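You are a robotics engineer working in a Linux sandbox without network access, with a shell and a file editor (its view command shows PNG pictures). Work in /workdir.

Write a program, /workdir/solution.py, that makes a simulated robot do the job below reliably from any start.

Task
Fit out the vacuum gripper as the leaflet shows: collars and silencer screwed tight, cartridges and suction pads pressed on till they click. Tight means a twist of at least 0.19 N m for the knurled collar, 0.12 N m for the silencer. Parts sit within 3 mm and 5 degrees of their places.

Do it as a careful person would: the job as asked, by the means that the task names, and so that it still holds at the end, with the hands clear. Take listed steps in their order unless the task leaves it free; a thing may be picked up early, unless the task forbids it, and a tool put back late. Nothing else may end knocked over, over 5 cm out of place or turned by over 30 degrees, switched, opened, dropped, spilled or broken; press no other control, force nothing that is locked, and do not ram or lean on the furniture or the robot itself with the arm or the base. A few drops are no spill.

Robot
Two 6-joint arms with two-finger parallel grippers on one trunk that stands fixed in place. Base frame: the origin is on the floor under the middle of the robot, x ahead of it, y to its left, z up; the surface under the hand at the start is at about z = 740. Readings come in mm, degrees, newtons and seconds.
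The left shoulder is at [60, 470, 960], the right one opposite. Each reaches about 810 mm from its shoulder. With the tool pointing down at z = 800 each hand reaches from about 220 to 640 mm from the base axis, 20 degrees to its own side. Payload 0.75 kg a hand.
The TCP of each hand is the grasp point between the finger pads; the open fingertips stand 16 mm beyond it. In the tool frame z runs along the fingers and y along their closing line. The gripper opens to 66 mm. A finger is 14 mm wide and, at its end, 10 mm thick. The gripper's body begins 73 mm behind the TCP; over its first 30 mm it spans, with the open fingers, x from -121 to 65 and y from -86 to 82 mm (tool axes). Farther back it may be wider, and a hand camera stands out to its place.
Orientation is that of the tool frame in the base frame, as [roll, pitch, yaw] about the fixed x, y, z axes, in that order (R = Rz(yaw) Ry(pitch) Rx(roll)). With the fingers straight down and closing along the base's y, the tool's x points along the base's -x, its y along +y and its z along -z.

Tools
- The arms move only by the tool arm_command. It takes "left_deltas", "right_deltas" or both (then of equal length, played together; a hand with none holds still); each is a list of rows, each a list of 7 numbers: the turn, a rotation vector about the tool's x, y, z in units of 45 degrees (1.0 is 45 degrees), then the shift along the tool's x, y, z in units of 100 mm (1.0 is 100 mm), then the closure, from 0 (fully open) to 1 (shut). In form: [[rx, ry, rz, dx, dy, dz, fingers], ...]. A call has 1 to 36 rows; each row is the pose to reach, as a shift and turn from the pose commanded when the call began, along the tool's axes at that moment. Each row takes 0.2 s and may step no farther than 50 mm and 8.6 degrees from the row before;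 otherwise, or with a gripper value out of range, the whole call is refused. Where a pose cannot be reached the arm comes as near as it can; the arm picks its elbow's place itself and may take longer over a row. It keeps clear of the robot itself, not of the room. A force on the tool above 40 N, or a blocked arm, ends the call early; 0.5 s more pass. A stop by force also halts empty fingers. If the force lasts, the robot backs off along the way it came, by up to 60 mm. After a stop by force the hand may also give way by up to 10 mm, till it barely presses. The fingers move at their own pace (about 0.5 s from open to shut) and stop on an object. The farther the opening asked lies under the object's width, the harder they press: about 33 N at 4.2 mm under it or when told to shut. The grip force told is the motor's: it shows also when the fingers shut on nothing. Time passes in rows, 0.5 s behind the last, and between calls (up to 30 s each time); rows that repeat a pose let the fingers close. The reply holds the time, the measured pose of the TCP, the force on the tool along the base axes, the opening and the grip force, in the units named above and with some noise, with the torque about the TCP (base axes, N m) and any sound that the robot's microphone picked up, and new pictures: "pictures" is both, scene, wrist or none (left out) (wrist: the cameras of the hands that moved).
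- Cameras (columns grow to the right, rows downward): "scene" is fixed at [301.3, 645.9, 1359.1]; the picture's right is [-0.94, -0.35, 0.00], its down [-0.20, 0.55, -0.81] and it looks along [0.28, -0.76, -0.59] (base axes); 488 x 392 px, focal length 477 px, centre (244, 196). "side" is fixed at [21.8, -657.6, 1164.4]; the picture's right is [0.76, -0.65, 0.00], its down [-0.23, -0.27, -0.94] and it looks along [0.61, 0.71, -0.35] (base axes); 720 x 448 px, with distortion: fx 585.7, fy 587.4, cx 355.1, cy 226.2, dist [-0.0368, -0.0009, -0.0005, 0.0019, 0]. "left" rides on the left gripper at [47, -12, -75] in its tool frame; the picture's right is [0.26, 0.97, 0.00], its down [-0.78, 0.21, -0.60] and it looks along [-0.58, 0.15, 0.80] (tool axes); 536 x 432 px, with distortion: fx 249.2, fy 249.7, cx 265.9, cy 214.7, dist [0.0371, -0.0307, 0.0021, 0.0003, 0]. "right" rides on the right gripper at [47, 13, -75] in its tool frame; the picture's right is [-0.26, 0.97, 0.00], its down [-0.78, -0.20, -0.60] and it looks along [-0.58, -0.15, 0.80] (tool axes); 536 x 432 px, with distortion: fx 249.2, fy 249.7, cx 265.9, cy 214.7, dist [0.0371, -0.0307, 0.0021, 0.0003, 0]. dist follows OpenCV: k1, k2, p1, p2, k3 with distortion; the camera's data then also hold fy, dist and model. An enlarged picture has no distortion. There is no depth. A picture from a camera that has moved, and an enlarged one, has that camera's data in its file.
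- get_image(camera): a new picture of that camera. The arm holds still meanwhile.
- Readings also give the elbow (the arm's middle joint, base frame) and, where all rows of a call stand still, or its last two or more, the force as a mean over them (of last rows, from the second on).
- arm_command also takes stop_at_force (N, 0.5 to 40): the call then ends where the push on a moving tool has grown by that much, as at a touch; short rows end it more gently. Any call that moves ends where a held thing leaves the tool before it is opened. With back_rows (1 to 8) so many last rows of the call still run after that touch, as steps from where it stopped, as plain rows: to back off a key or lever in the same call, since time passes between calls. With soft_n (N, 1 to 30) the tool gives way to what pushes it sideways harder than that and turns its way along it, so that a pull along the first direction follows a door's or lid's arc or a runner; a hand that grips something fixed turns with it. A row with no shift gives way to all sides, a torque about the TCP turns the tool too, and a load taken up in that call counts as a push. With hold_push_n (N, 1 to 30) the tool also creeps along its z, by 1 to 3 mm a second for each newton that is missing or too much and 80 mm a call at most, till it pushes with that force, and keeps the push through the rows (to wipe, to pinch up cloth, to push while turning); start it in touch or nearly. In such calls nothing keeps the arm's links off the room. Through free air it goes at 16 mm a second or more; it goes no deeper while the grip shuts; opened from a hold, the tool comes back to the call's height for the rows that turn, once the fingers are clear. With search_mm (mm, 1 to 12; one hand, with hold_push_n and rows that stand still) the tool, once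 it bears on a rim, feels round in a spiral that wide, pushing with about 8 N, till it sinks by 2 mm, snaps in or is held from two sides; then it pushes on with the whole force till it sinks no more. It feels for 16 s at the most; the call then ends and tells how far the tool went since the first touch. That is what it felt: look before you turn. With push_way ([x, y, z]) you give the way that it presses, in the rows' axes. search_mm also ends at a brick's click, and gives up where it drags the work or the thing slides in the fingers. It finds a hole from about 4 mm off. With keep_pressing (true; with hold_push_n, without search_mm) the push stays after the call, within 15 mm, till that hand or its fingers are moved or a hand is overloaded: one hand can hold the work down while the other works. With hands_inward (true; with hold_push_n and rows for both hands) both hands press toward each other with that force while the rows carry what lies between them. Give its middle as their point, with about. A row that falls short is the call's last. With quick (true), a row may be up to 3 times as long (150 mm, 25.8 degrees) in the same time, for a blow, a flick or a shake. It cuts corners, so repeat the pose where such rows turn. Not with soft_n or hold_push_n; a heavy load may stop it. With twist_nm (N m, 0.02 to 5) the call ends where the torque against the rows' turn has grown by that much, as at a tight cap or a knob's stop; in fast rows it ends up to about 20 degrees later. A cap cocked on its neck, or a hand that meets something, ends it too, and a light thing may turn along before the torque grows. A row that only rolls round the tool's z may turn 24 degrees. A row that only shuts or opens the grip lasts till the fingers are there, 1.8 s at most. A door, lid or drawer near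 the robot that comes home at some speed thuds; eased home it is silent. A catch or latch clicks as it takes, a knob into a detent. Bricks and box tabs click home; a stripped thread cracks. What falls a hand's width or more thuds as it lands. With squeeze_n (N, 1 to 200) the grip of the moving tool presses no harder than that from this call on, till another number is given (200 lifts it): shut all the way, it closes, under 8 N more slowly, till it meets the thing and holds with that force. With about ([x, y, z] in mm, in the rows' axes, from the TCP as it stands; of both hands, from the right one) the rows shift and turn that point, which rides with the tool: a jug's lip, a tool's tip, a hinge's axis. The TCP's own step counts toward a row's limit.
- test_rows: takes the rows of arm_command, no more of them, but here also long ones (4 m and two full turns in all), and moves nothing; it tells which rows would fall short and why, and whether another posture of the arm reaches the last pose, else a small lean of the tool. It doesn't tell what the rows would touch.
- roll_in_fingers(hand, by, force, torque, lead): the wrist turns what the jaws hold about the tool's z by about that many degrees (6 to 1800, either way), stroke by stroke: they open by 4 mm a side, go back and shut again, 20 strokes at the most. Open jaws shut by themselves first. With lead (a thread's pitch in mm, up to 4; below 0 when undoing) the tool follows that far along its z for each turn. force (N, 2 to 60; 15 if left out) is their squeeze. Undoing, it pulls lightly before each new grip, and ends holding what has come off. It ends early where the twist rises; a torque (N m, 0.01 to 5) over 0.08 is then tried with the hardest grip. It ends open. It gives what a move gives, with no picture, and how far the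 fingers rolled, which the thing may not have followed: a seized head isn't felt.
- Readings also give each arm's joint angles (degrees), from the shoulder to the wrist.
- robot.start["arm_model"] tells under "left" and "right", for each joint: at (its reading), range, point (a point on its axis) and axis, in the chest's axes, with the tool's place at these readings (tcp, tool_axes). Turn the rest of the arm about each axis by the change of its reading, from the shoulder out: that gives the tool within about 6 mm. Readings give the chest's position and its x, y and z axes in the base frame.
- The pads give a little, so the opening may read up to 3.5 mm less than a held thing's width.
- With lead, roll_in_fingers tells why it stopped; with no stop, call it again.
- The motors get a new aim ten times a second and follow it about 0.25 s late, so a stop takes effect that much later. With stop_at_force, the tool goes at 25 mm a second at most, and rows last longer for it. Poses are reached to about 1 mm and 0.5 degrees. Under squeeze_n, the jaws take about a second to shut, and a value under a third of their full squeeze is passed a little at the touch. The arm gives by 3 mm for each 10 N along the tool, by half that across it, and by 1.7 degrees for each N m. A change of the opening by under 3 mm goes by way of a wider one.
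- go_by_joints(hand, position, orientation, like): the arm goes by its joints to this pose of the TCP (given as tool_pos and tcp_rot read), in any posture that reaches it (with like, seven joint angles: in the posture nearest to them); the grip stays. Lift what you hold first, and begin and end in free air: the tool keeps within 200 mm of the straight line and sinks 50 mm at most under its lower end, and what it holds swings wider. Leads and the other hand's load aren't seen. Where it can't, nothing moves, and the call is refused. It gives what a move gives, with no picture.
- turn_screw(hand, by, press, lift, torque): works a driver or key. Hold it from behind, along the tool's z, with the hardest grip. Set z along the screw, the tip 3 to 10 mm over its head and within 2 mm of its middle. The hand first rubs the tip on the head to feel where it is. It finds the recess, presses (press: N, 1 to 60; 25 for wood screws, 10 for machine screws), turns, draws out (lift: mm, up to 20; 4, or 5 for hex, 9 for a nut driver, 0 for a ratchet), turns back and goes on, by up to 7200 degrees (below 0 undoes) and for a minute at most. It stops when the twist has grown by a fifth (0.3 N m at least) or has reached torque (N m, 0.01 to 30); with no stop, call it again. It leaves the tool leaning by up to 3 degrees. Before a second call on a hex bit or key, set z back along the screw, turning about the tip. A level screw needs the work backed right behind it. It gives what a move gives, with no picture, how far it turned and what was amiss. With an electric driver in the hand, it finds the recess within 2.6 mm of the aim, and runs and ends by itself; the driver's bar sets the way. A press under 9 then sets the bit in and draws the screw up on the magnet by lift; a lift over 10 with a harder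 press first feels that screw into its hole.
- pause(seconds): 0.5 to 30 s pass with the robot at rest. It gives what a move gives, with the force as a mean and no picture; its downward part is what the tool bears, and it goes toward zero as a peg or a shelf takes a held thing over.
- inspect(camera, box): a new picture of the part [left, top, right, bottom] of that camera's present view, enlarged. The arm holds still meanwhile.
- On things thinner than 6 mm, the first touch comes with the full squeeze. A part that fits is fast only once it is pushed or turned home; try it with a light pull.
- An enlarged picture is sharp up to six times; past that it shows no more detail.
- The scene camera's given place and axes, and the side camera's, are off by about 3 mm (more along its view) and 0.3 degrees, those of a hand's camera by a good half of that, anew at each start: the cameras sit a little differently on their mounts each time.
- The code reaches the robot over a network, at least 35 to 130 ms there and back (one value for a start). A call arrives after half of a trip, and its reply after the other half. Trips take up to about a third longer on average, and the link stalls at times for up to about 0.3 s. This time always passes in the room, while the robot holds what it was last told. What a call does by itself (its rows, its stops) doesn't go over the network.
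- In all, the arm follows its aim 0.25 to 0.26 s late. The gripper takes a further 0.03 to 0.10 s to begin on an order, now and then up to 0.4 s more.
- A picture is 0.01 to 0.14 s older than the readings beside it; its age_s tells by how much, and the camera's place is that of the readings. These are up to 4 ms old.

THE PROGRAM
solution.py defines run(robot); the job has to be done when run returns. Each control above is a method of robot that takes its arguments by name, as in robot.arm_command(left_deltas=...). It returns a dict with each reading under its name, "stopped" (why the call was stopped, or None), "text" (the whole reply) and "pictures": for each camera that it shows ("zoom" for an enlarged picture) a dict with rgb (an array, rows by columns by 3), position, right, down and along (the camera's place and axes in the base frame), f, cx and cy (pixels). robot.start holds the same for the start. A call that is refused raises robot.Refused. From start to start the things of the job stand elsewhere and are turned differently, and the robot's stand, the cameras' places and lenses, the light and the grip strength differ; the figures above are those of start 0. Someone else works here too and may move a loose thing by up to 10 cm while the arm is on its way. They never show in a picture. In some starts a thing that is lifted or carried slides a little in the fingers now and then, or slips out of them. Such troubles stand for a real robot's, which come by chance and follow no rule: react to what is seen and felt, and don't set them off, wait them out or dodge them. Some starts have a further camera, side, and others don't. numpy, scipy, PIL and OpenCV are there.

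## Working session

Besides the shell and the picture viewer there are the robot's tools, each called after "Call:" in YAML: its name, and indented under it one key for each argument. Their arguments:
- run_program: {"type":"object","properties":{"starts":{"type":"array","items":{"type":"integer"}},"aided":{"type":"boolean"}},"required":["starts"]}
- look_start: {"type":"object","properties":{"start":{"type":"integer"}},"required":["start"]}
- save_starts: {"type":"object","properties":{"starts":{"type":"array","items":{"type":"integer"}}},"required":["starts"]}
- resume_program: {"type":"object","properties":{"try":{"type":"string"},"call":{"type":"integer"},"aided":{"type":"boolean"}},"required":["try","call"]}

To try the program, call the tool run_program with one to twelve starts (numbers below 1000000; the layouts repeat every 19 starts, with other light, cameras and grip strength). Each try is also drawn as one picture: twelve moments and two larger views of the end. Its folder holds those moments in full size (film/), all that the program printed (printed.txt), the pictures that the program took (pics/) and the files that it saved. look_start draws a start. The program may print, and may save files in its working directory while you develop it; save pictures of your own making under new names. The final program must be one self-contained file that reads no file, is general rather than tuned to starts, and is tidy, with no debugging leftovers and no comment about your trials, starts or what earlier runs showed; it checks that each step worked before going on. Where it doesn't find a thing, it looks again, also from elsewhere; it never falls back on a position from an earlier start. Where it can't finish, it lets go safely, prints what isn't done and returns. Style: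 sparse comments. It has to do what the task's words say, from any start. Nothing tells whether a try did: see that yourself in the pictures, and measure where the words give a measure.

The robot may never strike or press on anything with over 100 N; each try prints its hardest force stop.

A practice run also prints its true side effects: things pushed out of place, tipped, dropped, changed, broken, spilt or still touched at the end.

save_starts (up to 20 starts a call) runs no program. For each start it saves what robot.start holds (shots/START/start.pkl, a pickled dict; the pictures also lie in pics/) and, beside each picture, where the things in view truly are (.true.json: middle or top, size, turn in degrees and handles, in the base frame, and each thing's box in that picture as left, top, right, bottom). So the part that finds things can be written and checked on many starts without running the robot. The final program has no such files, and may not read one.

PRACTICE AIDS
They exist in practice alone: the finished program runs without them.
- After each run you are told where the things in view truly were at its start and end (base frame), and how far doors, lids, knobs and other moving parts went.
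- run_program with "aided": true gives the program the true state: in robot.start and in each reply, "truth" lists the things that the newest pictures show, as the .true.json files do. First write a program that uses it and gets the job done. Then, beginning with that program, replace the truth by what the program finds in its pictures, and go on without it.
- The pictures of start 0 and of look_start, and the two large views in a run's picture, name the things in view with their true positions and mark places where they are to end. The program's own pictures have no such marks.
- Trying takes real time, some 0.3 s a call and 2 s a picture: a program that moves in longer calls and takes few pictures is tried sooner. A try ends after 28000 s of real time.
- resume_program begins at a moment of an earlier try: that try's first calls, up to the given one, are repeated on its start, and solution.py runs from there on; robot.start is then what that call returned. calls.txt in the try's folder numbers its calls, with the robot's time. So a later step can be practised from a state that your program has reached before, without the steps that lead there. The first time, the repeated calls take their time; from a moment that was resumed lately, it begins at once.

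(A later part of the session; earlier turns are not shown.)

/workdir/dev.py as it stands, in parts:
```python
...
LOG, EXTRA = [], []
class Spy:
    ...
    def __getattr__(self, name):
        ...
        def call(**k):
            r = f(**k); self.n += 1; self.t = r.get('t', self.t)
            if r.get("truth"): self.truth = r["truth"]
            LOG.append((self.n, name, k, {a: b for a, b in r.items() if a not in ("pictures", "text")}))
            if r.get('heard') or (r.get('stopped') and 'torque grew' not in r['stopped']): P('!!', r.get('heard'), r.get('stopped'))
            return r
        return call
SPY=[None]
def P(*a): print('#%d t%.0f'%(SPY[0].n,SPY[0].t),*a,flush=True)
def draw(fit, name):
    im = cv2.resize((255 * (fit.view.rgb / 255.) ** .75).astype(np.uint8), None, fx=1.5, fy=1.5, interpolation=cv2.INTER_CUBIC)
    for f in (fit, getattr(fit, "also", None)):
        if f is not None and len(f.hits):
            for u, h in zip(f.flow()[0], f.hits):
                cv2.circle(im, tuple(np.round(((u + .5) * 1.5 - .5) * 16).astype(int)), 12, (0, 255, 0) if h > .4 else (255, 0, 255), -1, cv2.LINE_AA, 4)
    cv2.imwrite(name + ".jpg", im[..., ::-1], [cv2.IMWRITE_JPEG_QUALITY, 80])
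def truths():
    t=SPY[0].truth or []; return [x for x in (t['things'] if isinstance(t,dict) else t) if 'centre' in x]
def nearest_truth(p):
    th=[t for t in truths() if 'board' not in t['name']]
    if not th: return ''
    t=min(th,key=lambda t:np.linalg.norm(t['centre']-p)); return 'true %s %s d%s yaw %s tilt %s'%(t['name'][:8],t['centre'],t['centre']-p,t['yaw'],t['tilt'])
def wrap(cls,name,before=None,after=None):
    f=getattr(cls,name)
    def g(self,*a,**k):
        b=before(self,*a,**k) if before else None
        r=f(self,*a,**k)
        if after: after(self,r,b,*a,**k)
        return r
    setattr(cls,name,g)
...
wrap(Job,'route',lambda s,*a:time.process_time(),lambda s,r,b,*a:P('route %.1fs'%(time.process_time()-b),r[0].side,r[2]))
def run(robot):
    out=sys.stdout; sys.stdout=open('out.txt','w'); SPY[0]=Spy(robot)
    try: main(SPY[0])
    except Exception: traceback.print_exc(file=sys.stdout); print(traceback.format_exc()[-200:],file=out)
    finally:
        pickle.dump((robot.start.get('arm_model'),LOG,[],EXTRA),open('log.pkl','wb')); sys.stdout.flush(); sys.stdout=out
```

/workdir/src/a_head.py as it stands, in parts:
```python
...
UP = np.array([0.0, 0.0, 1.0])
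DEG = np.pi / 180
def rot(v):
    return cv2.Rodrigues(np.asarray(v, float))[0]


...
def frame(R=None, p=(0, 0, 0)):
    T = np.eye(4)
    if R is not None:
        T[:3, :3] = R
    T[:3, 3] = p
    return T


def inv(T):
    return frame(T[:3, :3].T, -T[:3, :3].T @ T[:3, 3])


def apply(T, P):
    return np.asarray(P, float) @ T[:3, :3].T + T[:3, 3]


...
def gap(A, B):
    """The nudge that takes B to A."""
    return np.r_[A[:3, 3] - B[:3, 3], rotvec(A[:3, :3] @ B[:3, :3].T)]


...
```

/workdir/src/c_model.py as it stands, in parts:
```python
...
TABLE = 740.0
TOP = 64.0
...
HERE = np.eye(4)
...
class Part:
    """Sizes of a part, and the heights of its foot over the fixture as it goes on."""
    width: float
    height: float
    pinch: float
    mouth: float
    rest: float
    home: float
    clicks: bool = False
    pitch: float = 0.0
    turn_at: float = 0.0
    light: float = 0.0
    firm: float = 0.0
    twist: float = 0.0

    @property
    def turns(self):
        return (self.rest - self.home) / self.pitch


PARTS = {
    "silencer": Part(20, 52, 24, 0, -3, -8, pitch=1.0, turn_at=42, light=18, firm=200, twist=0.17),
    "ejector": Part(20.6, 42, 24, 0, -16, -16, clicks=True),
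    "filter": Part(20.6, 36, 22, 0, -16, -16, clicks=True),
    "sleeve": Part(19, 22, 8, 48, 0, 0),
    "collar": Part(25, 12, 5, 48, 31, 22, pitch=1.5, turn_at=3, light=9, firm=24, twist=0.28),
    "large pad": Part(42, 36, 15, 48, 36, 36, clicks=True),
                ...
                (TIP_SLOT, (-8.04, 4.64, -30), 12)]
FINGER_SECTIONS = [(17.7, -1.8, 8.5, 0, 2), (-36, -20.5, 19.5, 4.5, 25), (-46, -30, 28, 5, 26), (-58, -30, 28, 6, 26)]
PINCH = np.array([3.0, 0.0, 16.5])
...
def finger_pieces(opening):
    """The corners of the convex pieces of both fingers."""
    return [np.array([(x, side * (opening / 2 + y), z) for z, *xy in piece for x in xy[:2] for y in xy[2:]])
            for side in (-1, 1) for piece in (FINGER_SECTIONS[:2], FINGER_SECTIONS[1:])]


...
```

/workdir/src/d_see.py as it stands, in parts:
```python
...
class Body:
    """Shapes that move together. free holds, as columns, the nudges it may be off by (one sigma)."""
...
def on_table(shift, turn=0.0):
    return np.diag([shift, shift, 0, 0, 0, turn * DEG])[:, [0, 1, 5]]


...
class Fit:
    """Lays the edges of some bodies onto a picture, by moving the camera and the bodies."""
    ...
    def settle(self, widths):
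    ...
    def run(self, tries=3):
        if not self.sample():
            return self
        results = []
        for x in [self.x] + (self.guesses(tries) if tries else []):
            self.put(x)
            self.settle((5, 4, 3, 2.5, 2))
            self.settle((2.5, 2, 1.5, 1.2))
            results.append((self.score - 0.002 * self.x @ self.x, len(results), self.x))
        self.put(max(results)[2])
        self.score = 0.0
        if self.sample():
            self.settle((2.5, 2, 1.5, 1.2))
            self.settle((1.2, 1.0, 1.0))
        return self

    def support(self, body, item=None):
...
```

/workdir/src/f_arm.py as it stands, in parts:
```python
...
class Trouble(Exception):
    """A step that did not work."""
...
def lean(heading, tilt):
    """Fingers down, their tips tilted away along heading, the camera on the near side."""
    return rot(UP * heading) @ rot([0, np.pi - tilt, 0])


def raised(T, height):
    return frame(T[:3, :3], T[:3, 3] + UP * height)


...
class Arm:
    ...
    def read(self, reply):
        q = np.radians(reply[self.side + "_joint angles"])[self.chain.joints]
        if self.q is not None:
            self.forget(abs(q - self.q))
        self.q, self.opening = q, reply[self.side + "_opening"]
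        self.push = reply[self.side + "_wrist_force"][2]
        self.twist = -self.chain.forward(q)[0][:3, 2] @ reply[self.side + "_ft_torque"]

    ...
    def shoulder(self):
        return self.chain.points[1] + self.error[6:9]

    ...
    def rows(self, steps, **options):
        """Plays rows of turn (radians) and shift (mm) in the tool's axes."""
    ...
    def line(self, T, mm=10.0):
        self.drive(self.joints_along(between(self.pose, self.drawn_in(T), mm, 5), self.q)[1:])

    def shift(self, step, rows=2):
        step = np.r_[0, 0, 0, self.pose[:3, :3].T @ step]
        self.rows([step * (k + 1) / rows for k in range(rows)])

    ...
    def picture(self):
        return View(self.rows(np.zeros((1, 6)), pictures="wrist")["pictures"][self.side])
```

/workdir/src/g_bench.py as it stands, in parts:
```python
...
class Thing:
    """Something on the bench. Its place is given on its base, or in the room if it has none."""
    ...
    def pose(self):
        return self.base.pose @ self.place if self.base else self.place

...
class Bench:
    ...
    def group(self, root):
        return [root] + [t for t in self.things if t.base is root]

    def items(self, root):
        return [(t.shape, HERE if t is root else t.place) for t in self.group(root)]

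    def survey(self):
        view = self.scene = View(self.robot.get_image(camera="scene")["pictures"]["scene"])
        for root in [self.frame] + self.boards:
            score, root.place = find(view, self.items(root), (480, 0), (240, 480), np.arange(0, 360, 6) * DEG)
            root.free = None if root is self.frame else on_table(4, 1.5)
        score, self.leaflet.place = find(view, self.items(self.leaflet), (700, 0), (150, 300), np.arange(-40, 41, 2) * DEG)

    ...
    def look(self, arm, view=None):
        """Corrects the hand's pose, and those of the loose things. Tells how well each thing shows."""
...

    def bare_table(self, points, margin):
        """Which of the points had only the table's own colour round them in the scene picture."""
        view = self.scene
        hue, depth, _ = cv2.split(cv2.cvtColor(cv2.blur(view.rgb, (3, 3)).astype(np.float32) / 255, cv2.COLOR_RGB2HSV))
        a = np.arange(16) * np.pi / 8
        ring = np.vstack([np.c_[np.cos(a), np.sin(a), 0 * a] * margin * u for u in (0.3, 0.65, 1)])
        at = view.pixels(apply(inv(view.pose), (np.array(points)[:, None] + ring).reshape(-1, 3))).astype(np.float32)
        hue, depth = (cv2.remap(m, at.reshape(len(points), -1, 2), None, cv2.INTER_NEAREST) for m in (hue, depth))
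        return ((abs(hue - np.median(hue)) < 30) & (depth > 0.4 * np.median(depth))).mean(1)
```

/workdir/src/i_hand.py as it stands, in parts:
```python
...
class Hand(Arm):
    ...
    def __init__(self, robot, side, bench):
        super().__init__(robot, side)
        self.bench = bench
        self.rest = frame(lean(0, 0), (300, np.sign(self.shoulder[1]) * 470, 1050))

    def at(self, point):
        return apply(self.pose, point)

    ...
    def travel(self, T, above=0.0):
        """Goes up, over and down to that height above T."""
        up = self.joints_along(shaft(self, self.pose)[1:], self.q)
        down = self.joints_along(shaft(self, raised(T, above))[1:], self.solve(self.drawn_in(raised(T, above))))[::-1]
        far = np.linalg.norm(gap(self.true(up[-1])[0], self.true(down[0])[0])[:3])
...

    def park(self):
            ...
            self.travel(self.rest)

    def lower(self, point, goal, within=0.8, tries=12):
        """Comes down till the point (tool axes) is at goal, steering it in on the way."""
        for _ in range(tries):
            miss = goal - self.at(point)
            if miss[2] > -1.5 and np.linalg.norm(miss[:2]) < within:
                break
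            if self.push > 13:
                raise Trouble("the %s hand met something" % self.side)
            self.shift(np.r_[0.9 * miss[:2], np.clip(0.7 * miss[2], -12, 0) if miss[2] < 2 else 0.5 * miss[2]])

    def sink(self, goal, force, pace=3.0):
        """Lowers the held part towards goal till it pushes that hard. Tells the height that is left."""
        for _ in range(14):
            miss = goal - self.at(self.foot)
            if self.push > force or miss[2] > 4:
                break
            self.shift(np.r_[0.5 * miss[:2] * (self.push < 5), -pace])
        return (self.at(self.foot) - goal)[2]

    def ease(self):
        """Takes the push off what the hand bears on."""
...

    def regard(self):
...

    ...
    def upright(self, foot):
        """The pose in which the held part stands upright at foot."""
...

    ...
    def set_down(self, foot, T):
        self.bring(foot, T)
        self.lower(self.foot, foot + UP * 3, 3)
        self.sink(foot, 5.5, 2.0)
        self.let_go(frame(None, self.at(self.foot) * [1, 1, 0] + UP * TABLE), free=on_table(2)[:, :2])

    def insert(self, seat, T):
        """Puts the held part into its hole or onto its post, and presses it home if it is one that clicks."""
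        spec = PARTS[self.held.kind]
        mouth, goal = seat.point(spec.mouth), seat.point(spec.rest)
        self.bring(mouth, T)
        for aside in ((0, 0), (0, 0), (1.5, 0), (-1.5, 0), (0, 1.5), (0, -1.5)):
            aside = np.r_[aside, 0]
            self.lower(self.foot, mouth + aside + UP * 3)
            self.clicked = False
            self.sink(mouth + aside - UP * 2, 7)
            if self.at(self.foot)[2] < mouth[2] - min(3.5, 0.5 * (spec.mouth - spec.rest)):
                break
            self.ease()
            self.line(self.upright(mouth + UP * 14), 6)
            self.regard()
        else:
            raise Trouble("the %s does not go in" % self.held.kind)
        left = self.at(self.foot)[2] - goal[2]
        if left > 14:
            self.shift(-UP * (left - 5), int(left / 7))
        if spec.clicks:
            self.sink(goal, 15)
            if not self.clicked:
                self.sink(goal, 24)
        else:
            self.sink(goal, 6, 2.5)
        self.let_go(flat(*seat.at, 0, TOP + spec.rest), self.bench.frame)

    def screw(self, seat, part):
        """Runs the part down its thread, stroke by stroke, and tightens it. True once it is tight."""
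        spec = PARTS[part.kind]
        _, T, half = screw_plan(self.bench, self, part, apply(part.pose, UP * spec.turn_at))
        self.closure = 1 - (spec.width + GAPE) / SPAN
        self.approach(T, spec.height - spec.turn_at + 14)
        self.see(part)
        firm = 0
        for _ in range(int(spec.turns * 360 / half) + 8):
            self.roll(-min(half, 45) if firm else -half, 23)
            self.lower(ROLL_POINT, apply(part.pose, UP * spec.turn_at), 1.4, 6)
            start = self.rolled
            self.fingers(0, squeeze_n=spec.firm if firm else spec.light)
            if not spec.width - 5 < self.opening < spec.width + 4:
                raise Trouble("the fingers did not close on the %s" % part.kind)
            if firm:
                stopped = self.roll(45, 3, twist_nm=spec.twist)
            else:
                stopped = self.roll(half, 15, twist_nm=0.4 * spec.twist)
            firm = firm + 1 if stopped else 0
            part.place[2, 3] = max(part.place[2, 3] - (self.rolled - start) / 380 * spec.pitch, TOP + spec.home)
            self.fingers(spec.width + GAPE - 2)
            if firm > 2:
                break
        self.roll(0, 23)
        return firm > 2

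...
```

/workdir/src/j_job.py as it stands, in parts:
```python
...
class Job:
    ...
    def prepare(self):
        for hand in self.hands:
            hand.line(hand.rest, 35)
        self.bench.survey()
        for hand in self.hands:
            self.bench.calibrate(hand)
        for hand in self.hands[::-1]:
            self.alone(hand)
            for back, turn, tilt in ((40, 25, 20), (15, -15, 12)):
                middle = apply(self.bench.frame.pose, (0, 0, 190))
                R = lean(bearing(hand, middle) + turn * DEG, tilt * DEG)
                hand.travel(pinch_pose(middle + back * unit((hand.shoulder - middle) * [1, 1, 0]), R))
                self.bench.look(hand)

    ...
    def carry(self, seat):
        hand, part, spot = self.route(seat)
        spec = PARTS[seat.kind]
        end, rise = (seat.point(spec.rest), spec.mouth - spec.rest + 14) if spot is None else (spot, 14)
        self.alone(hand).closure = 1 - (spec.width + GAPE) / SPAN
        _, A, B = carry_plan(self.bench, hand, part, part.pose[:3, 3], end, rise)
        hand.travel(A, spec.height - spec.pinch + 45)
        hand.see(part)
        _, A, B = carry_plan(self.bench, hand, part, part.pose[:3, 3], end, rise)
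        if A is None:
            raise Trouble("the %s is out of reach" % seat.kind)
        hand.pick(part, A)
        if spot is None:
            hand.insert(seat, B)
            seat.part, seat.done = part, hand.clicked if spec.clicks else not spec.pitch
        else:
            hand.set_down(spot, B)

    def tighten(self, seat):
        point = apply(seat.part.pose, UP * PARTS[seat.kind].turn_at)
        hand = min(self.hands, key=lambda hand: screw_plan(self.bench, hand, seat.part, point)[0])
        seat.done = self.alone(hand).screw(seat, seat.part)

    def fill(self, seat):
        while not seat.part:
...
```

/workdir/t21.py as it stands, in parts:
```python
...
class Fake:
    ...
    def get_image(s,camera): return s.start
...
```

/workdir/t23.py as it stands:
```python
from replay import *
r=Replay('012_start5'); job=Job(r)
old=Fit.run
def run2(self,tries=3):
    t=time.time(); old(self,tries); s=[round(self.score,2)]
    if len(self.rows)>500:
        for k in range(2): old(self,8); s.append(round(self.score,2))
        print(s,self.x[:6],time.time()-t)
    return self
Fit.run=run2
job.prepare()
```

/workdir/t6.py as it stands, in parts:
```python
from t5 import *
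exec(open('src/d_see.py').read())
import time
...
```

```bash
cd /workdir && python3 - <<'E'
import re
def sub(f,a,b,n=1):
    s=open(f).read(); assert s.count(a)>=1,(f,a); open(f,'w').write(s.replace(a,b) if n==0 else s.replace(a,b,n))
sub('src/c_model.py','(-58, -30, 28, 6, 26)]','(-70, -30, 28, 6, 26)]')
sub('src/d_see.py','''            self.settle((1.2, 1.0, 1.0))
        return self
''','''            self.settle((1.2, 1.0, 1.0))
        return self.run(8) if 0 < tries < 8 and self.score < 0.55 else self
''')
sub('src/i_hand.py','''        self.rest = frame(lean(0, 0), (300, np.sign(self.shoulder[1]) * 470, 1050))
''','''        out = np.sign(self.shoulder[1]) * 60 * DEG
        self.rest = frame(lean(out, 0), self.shoulder + rot(UP * out) @ (250, 0, 80))
''')
sub('src/i_hand.py','''            if miss[2] > -1.5 and np''','''            if -1.5 < miss[2] < 3 and np''')
sub('src/i_hand.py','''    def sink(self, goal, force, pace=3.0):
        """Lowers the held part towards goal till it pushes that hard. Tells the height that is left."""
        for _ in range(14):
            miss = goal - self.at(self.foot)
            if self.push > force or miss[2] > 4:
                break
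            self.shift(np.r_[0.5 * miss[:2] * (self.push < 5), -pace])
        return (self.at(self.foot) - goal)[2]
''','''    def sink(self, goal, force, past=4.0):
        """Lowers the held part till it pushes that hard, or is that far past goal."""
        for _ in range(24):
            miss = goal - self.at(self.foot)
            if self.push > force or miss[2] > past:
                break
            free = self.push < 5
            self.shift(np.r_[0.6 * miss[:2] * free, np.clip(0.4 * miss[2] * free, -8, -2.5)])

    def seek(self):
        """Feels round on a rim till the held part sinks in."""
        down = self.pose[:3, :3].T @ -UP
        self.rows(np.zeros((3, 6)), hold_push_n=7, search_mm=4, push_way=down.tolist())
''')
sub('src/i_hand.py','self.sink(foot, 5.5, 2.0)','self.sink(foot, 5.5)')
s=open('src/i_hand.py').read()
a=s.index('        for aside in ((0, 0)'); b=s.index('        if spec.clicks:\n            self.sink(goal, 15)')
s=s[:a]+'''        inside = mouth[2] - min(4.0, 0.5 * (spec.mouth - spec.rest))
        for _ in range(4):
            self.lower(self.foot, mouth + UP * 3)
            self.clicked = False
            self.sink(mouth, 5.5, 5)
            if self.at(self.foot)[2] > inside:
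                self.seek()
            if self.at(self.foot)[2] < inside:
                break
            self.ease()
            self.line(self.upright(mouth + UP * 16), 6)
            self.regard()
        else:
            raise Trouble("the %s does not go in" % self.held.kind)
'''+s[b:]
s=s.replace('self.sink(goal, 6, 2.5)','self.sink(goal, 6)')
s=s.replace('squeeze_n=spec.firm if firm else spec.light','squeeze_n=200 if firm else spec.light')
s=s.replace('''    def screw(self, seat, part):''','''    def gauge(self, part):
        """Rises clear of the fitted part and measures how high its foot is over the fixture."""
        spec = PARTS[part.kind]
        self.line(raised(self.pose, apply(part.pose, UP * (spec.height + 16))[2] - self.at(PINCH)[2]), 8)
        return self.bench.height_of(self, part)

    def screw(self, seat, part):''')
open('src/i_hand.py','w').write(s)
sub('src/c_model.py','    firm: float = 0.0\n','')
sub('src/c_model.py',' firm=200,','')
sub('src/c_model.py',' firm=24,','')
sub('src/g_bench.py','''    def bare_table(''','''    def height_of(self, arm, part):
        """How far over the fixture's top the foot of a fitted part is seen; None if it is not seen."""
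        view = arm.picture()
        self.look(arm, view)
        fingers = [apply(inv(arm.mount), V) for V in finger_pieces(arm.opening)]
        screens = [(t.shape, t.pose) for t in self.group(self.frame) if t is not part]
        body = Body(part.pose, [(part.shape, HERE)], np.diag([0.6, 0.6, 5, 0, 0, 0])[:, :3])
        fit = self.fit.also = Fit(view, arm.pose @ arm.mount, np.zeros((6, 0)), [body], screens, fingers).run()
        return fit.poses[0][2, 3] - TABLE - TOP if fit.score > 0.35 else None

    def bare_table(''')
sub('src/j_job.py','''            hand.line(hand.rest, 35)''','''            hand.travel(hand.rest)''')
sub('src/j_job.py','''not spec.pitch
''','''not spec.pitch
            hand.gauge(part)
''')
sub('src/j_job.py','''.screw(seat, seat.part)
''','''.screw(seat, seat.part)
        hand.gauge(seat.part)
''')
sub('dev.py',"if a not in (\"pictures\", \"text\")}))","if a not in (\"pictures\", \"text\")}))\n            if 'search_mm' in k: P('SEEK',r['text'][:420].replace('\\n',' | '))")
sub('dev.py',"if 'centre' in x]","if 'centre' in x and 'tilt' in x]")
sub('dev.py',"def run(robot):","wrap(Bench,'height_of',None,lambda s,r,b,arm,part:(P('  gauge %.2f n%d'%(s.fit.also.score,len(s.fit.also.hits)),r and round(r,1),'home',PARTS[part.kind].home,nearest_truth(apply(part.pose,UP*PARTS[part.kind].height/2))),draw(s.fit,'f%04d'%SPY[0].n)))\ndef run(robot):\n    EXTRA.append({k:v for k,v in robot.start.items() if k!='pictures'})")
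E
cat > e6.py <<'E'
def main(robot):
    job=Job(robot); job.prepare(); bench=job.bench
    for seat in job.seats:
        P('=====',seat.kind,seat.at)
        if seat.kind=='collar' and not any(s.part for s in job.seats if s.kind=='sleeve' and s.at==seat.at): continue
        for k in range(3):
            try: job.fill(seat); break
            except (Trouble,robot.Refused) as e:
                P('TROUBLE',e,[f.name for f in traceback.extract_tb(sys.exc_info()[2]) if f.name!='g'][2:])
                for h in job.hands:
                    if h.opening<10 or h.held or h.closure==1:
                        h.held=None; h.fingers(max(h.opening+14,30))
                    h.park()
                robot.get_image(camera='scene')
                if 'side' in robot.start['pictures']: robot.get_image(camera='side')
                mine=[t for t in truths() if seat.kind.split()[0] in t['name']]
                P([(t['centre'],t['tilt']) for t in mine])
                if 'not where' in str(e):
                    old=[b.pose for b in bench.boards]; f=bench.frame.place; bench.survey(); bench.frame.place=f
                    P('boards moved',[gap(b.pose,o)[[0,1,5]]*[1,1,57] for b,o in zip(bench.boards,old)])
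                if not seat.part:
                    for t in [t for t in bench.things if t.kind==seat.kind and t.base is None]: bench.things.remove(t)
                    for t in mine:
                        c=np.array(t['centre'],float)
                        if t['tilt']<4 and c[2]<790 and all(np.linalg.norm((x.pose[:3,3]-c)[:2])>12 for x in bench.things if x.kind==seat.kind):
                            bench.things.append(Thing(seat.kind,frame(None,c-UP*PARTS[seat.kind].height/2),None,on_table(3)[:,:2])); P('added',c)
        P('done',seat.done)
    for h in job.hands: h.park()
    robot.get_image(camera='scene')
E
./build.sh dev.py e6.py; python3 t23.py | tail -3
```

```text
1345 solution.py
[0.34, 0.8, 0.8] [ 3.46 -0.97  1.29] 0.06705117225646973
[0.52, 0.52, 0.52] [-0.15  0.39 -0.69] 0.05473184585571289
[0.37, 0.37, 0.37] [-0.24  0.07 -0.44] 0.056995391845703125
Traceback (most recent call last):
  File "/workdir/t23.py", line 11, in <module>
    job.prepare()
    ~~~~~~~~~~~^^
  File "/workdir/src/j_job.py", line 39, in prepare
    hand.travel(pinch_pose(middle + back * unit((hand.shoulder - middle) * [1, 1, 0]), R))
    ~~~~~~~~~~~^^^^^^^^^^^^^^^^^^^^^^^^^^^^^^^^^^^^^^^^^^^^^^^^^^^^^^^^^^^^^^^^^^^^^^^^^^^
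  File "/workdir/src/i_hand.py", line 25, in travel
    self.drive(up[1:] + list(np.linspace(up[-1], down[0], n)[1:]) + down[1:])
    ~~~~~~~~~~^^^^^^^^^^^^^^^^^^^^^^^^^^^^^^^^^^^^^^^^^^^^^^^^^^^^^^^^^^^^^^^
  File "/workdir/src/f_arm.py", line 166, in drive
    self.rows([np.r_[rotvec(T[:3, :3]), T[:3, 3]] for T in steps])
    ~~~~~~~~~^^^^^^^^^^^^^^^^^^^^^^^^^^^^^^^^^^^^^^^^^^^^^^^^^^^^^
  File "/workdir/src/f_arm.py", line 148, in rows
    reply = self.robot.arm_command(**{self.side + "_deltas": rows}, **options)
  File "/workdir/replay.py", line 25, in call
    if nm!=name or bool(k.get('pictures'))!=bool(kk.get('pictures')): raise Done((n,name,nm))
                                                                      ^^^^^^^^^^^^^^^^^^^^^^^
replay.Done: (7, 'arm_command', 'arm_command')
```

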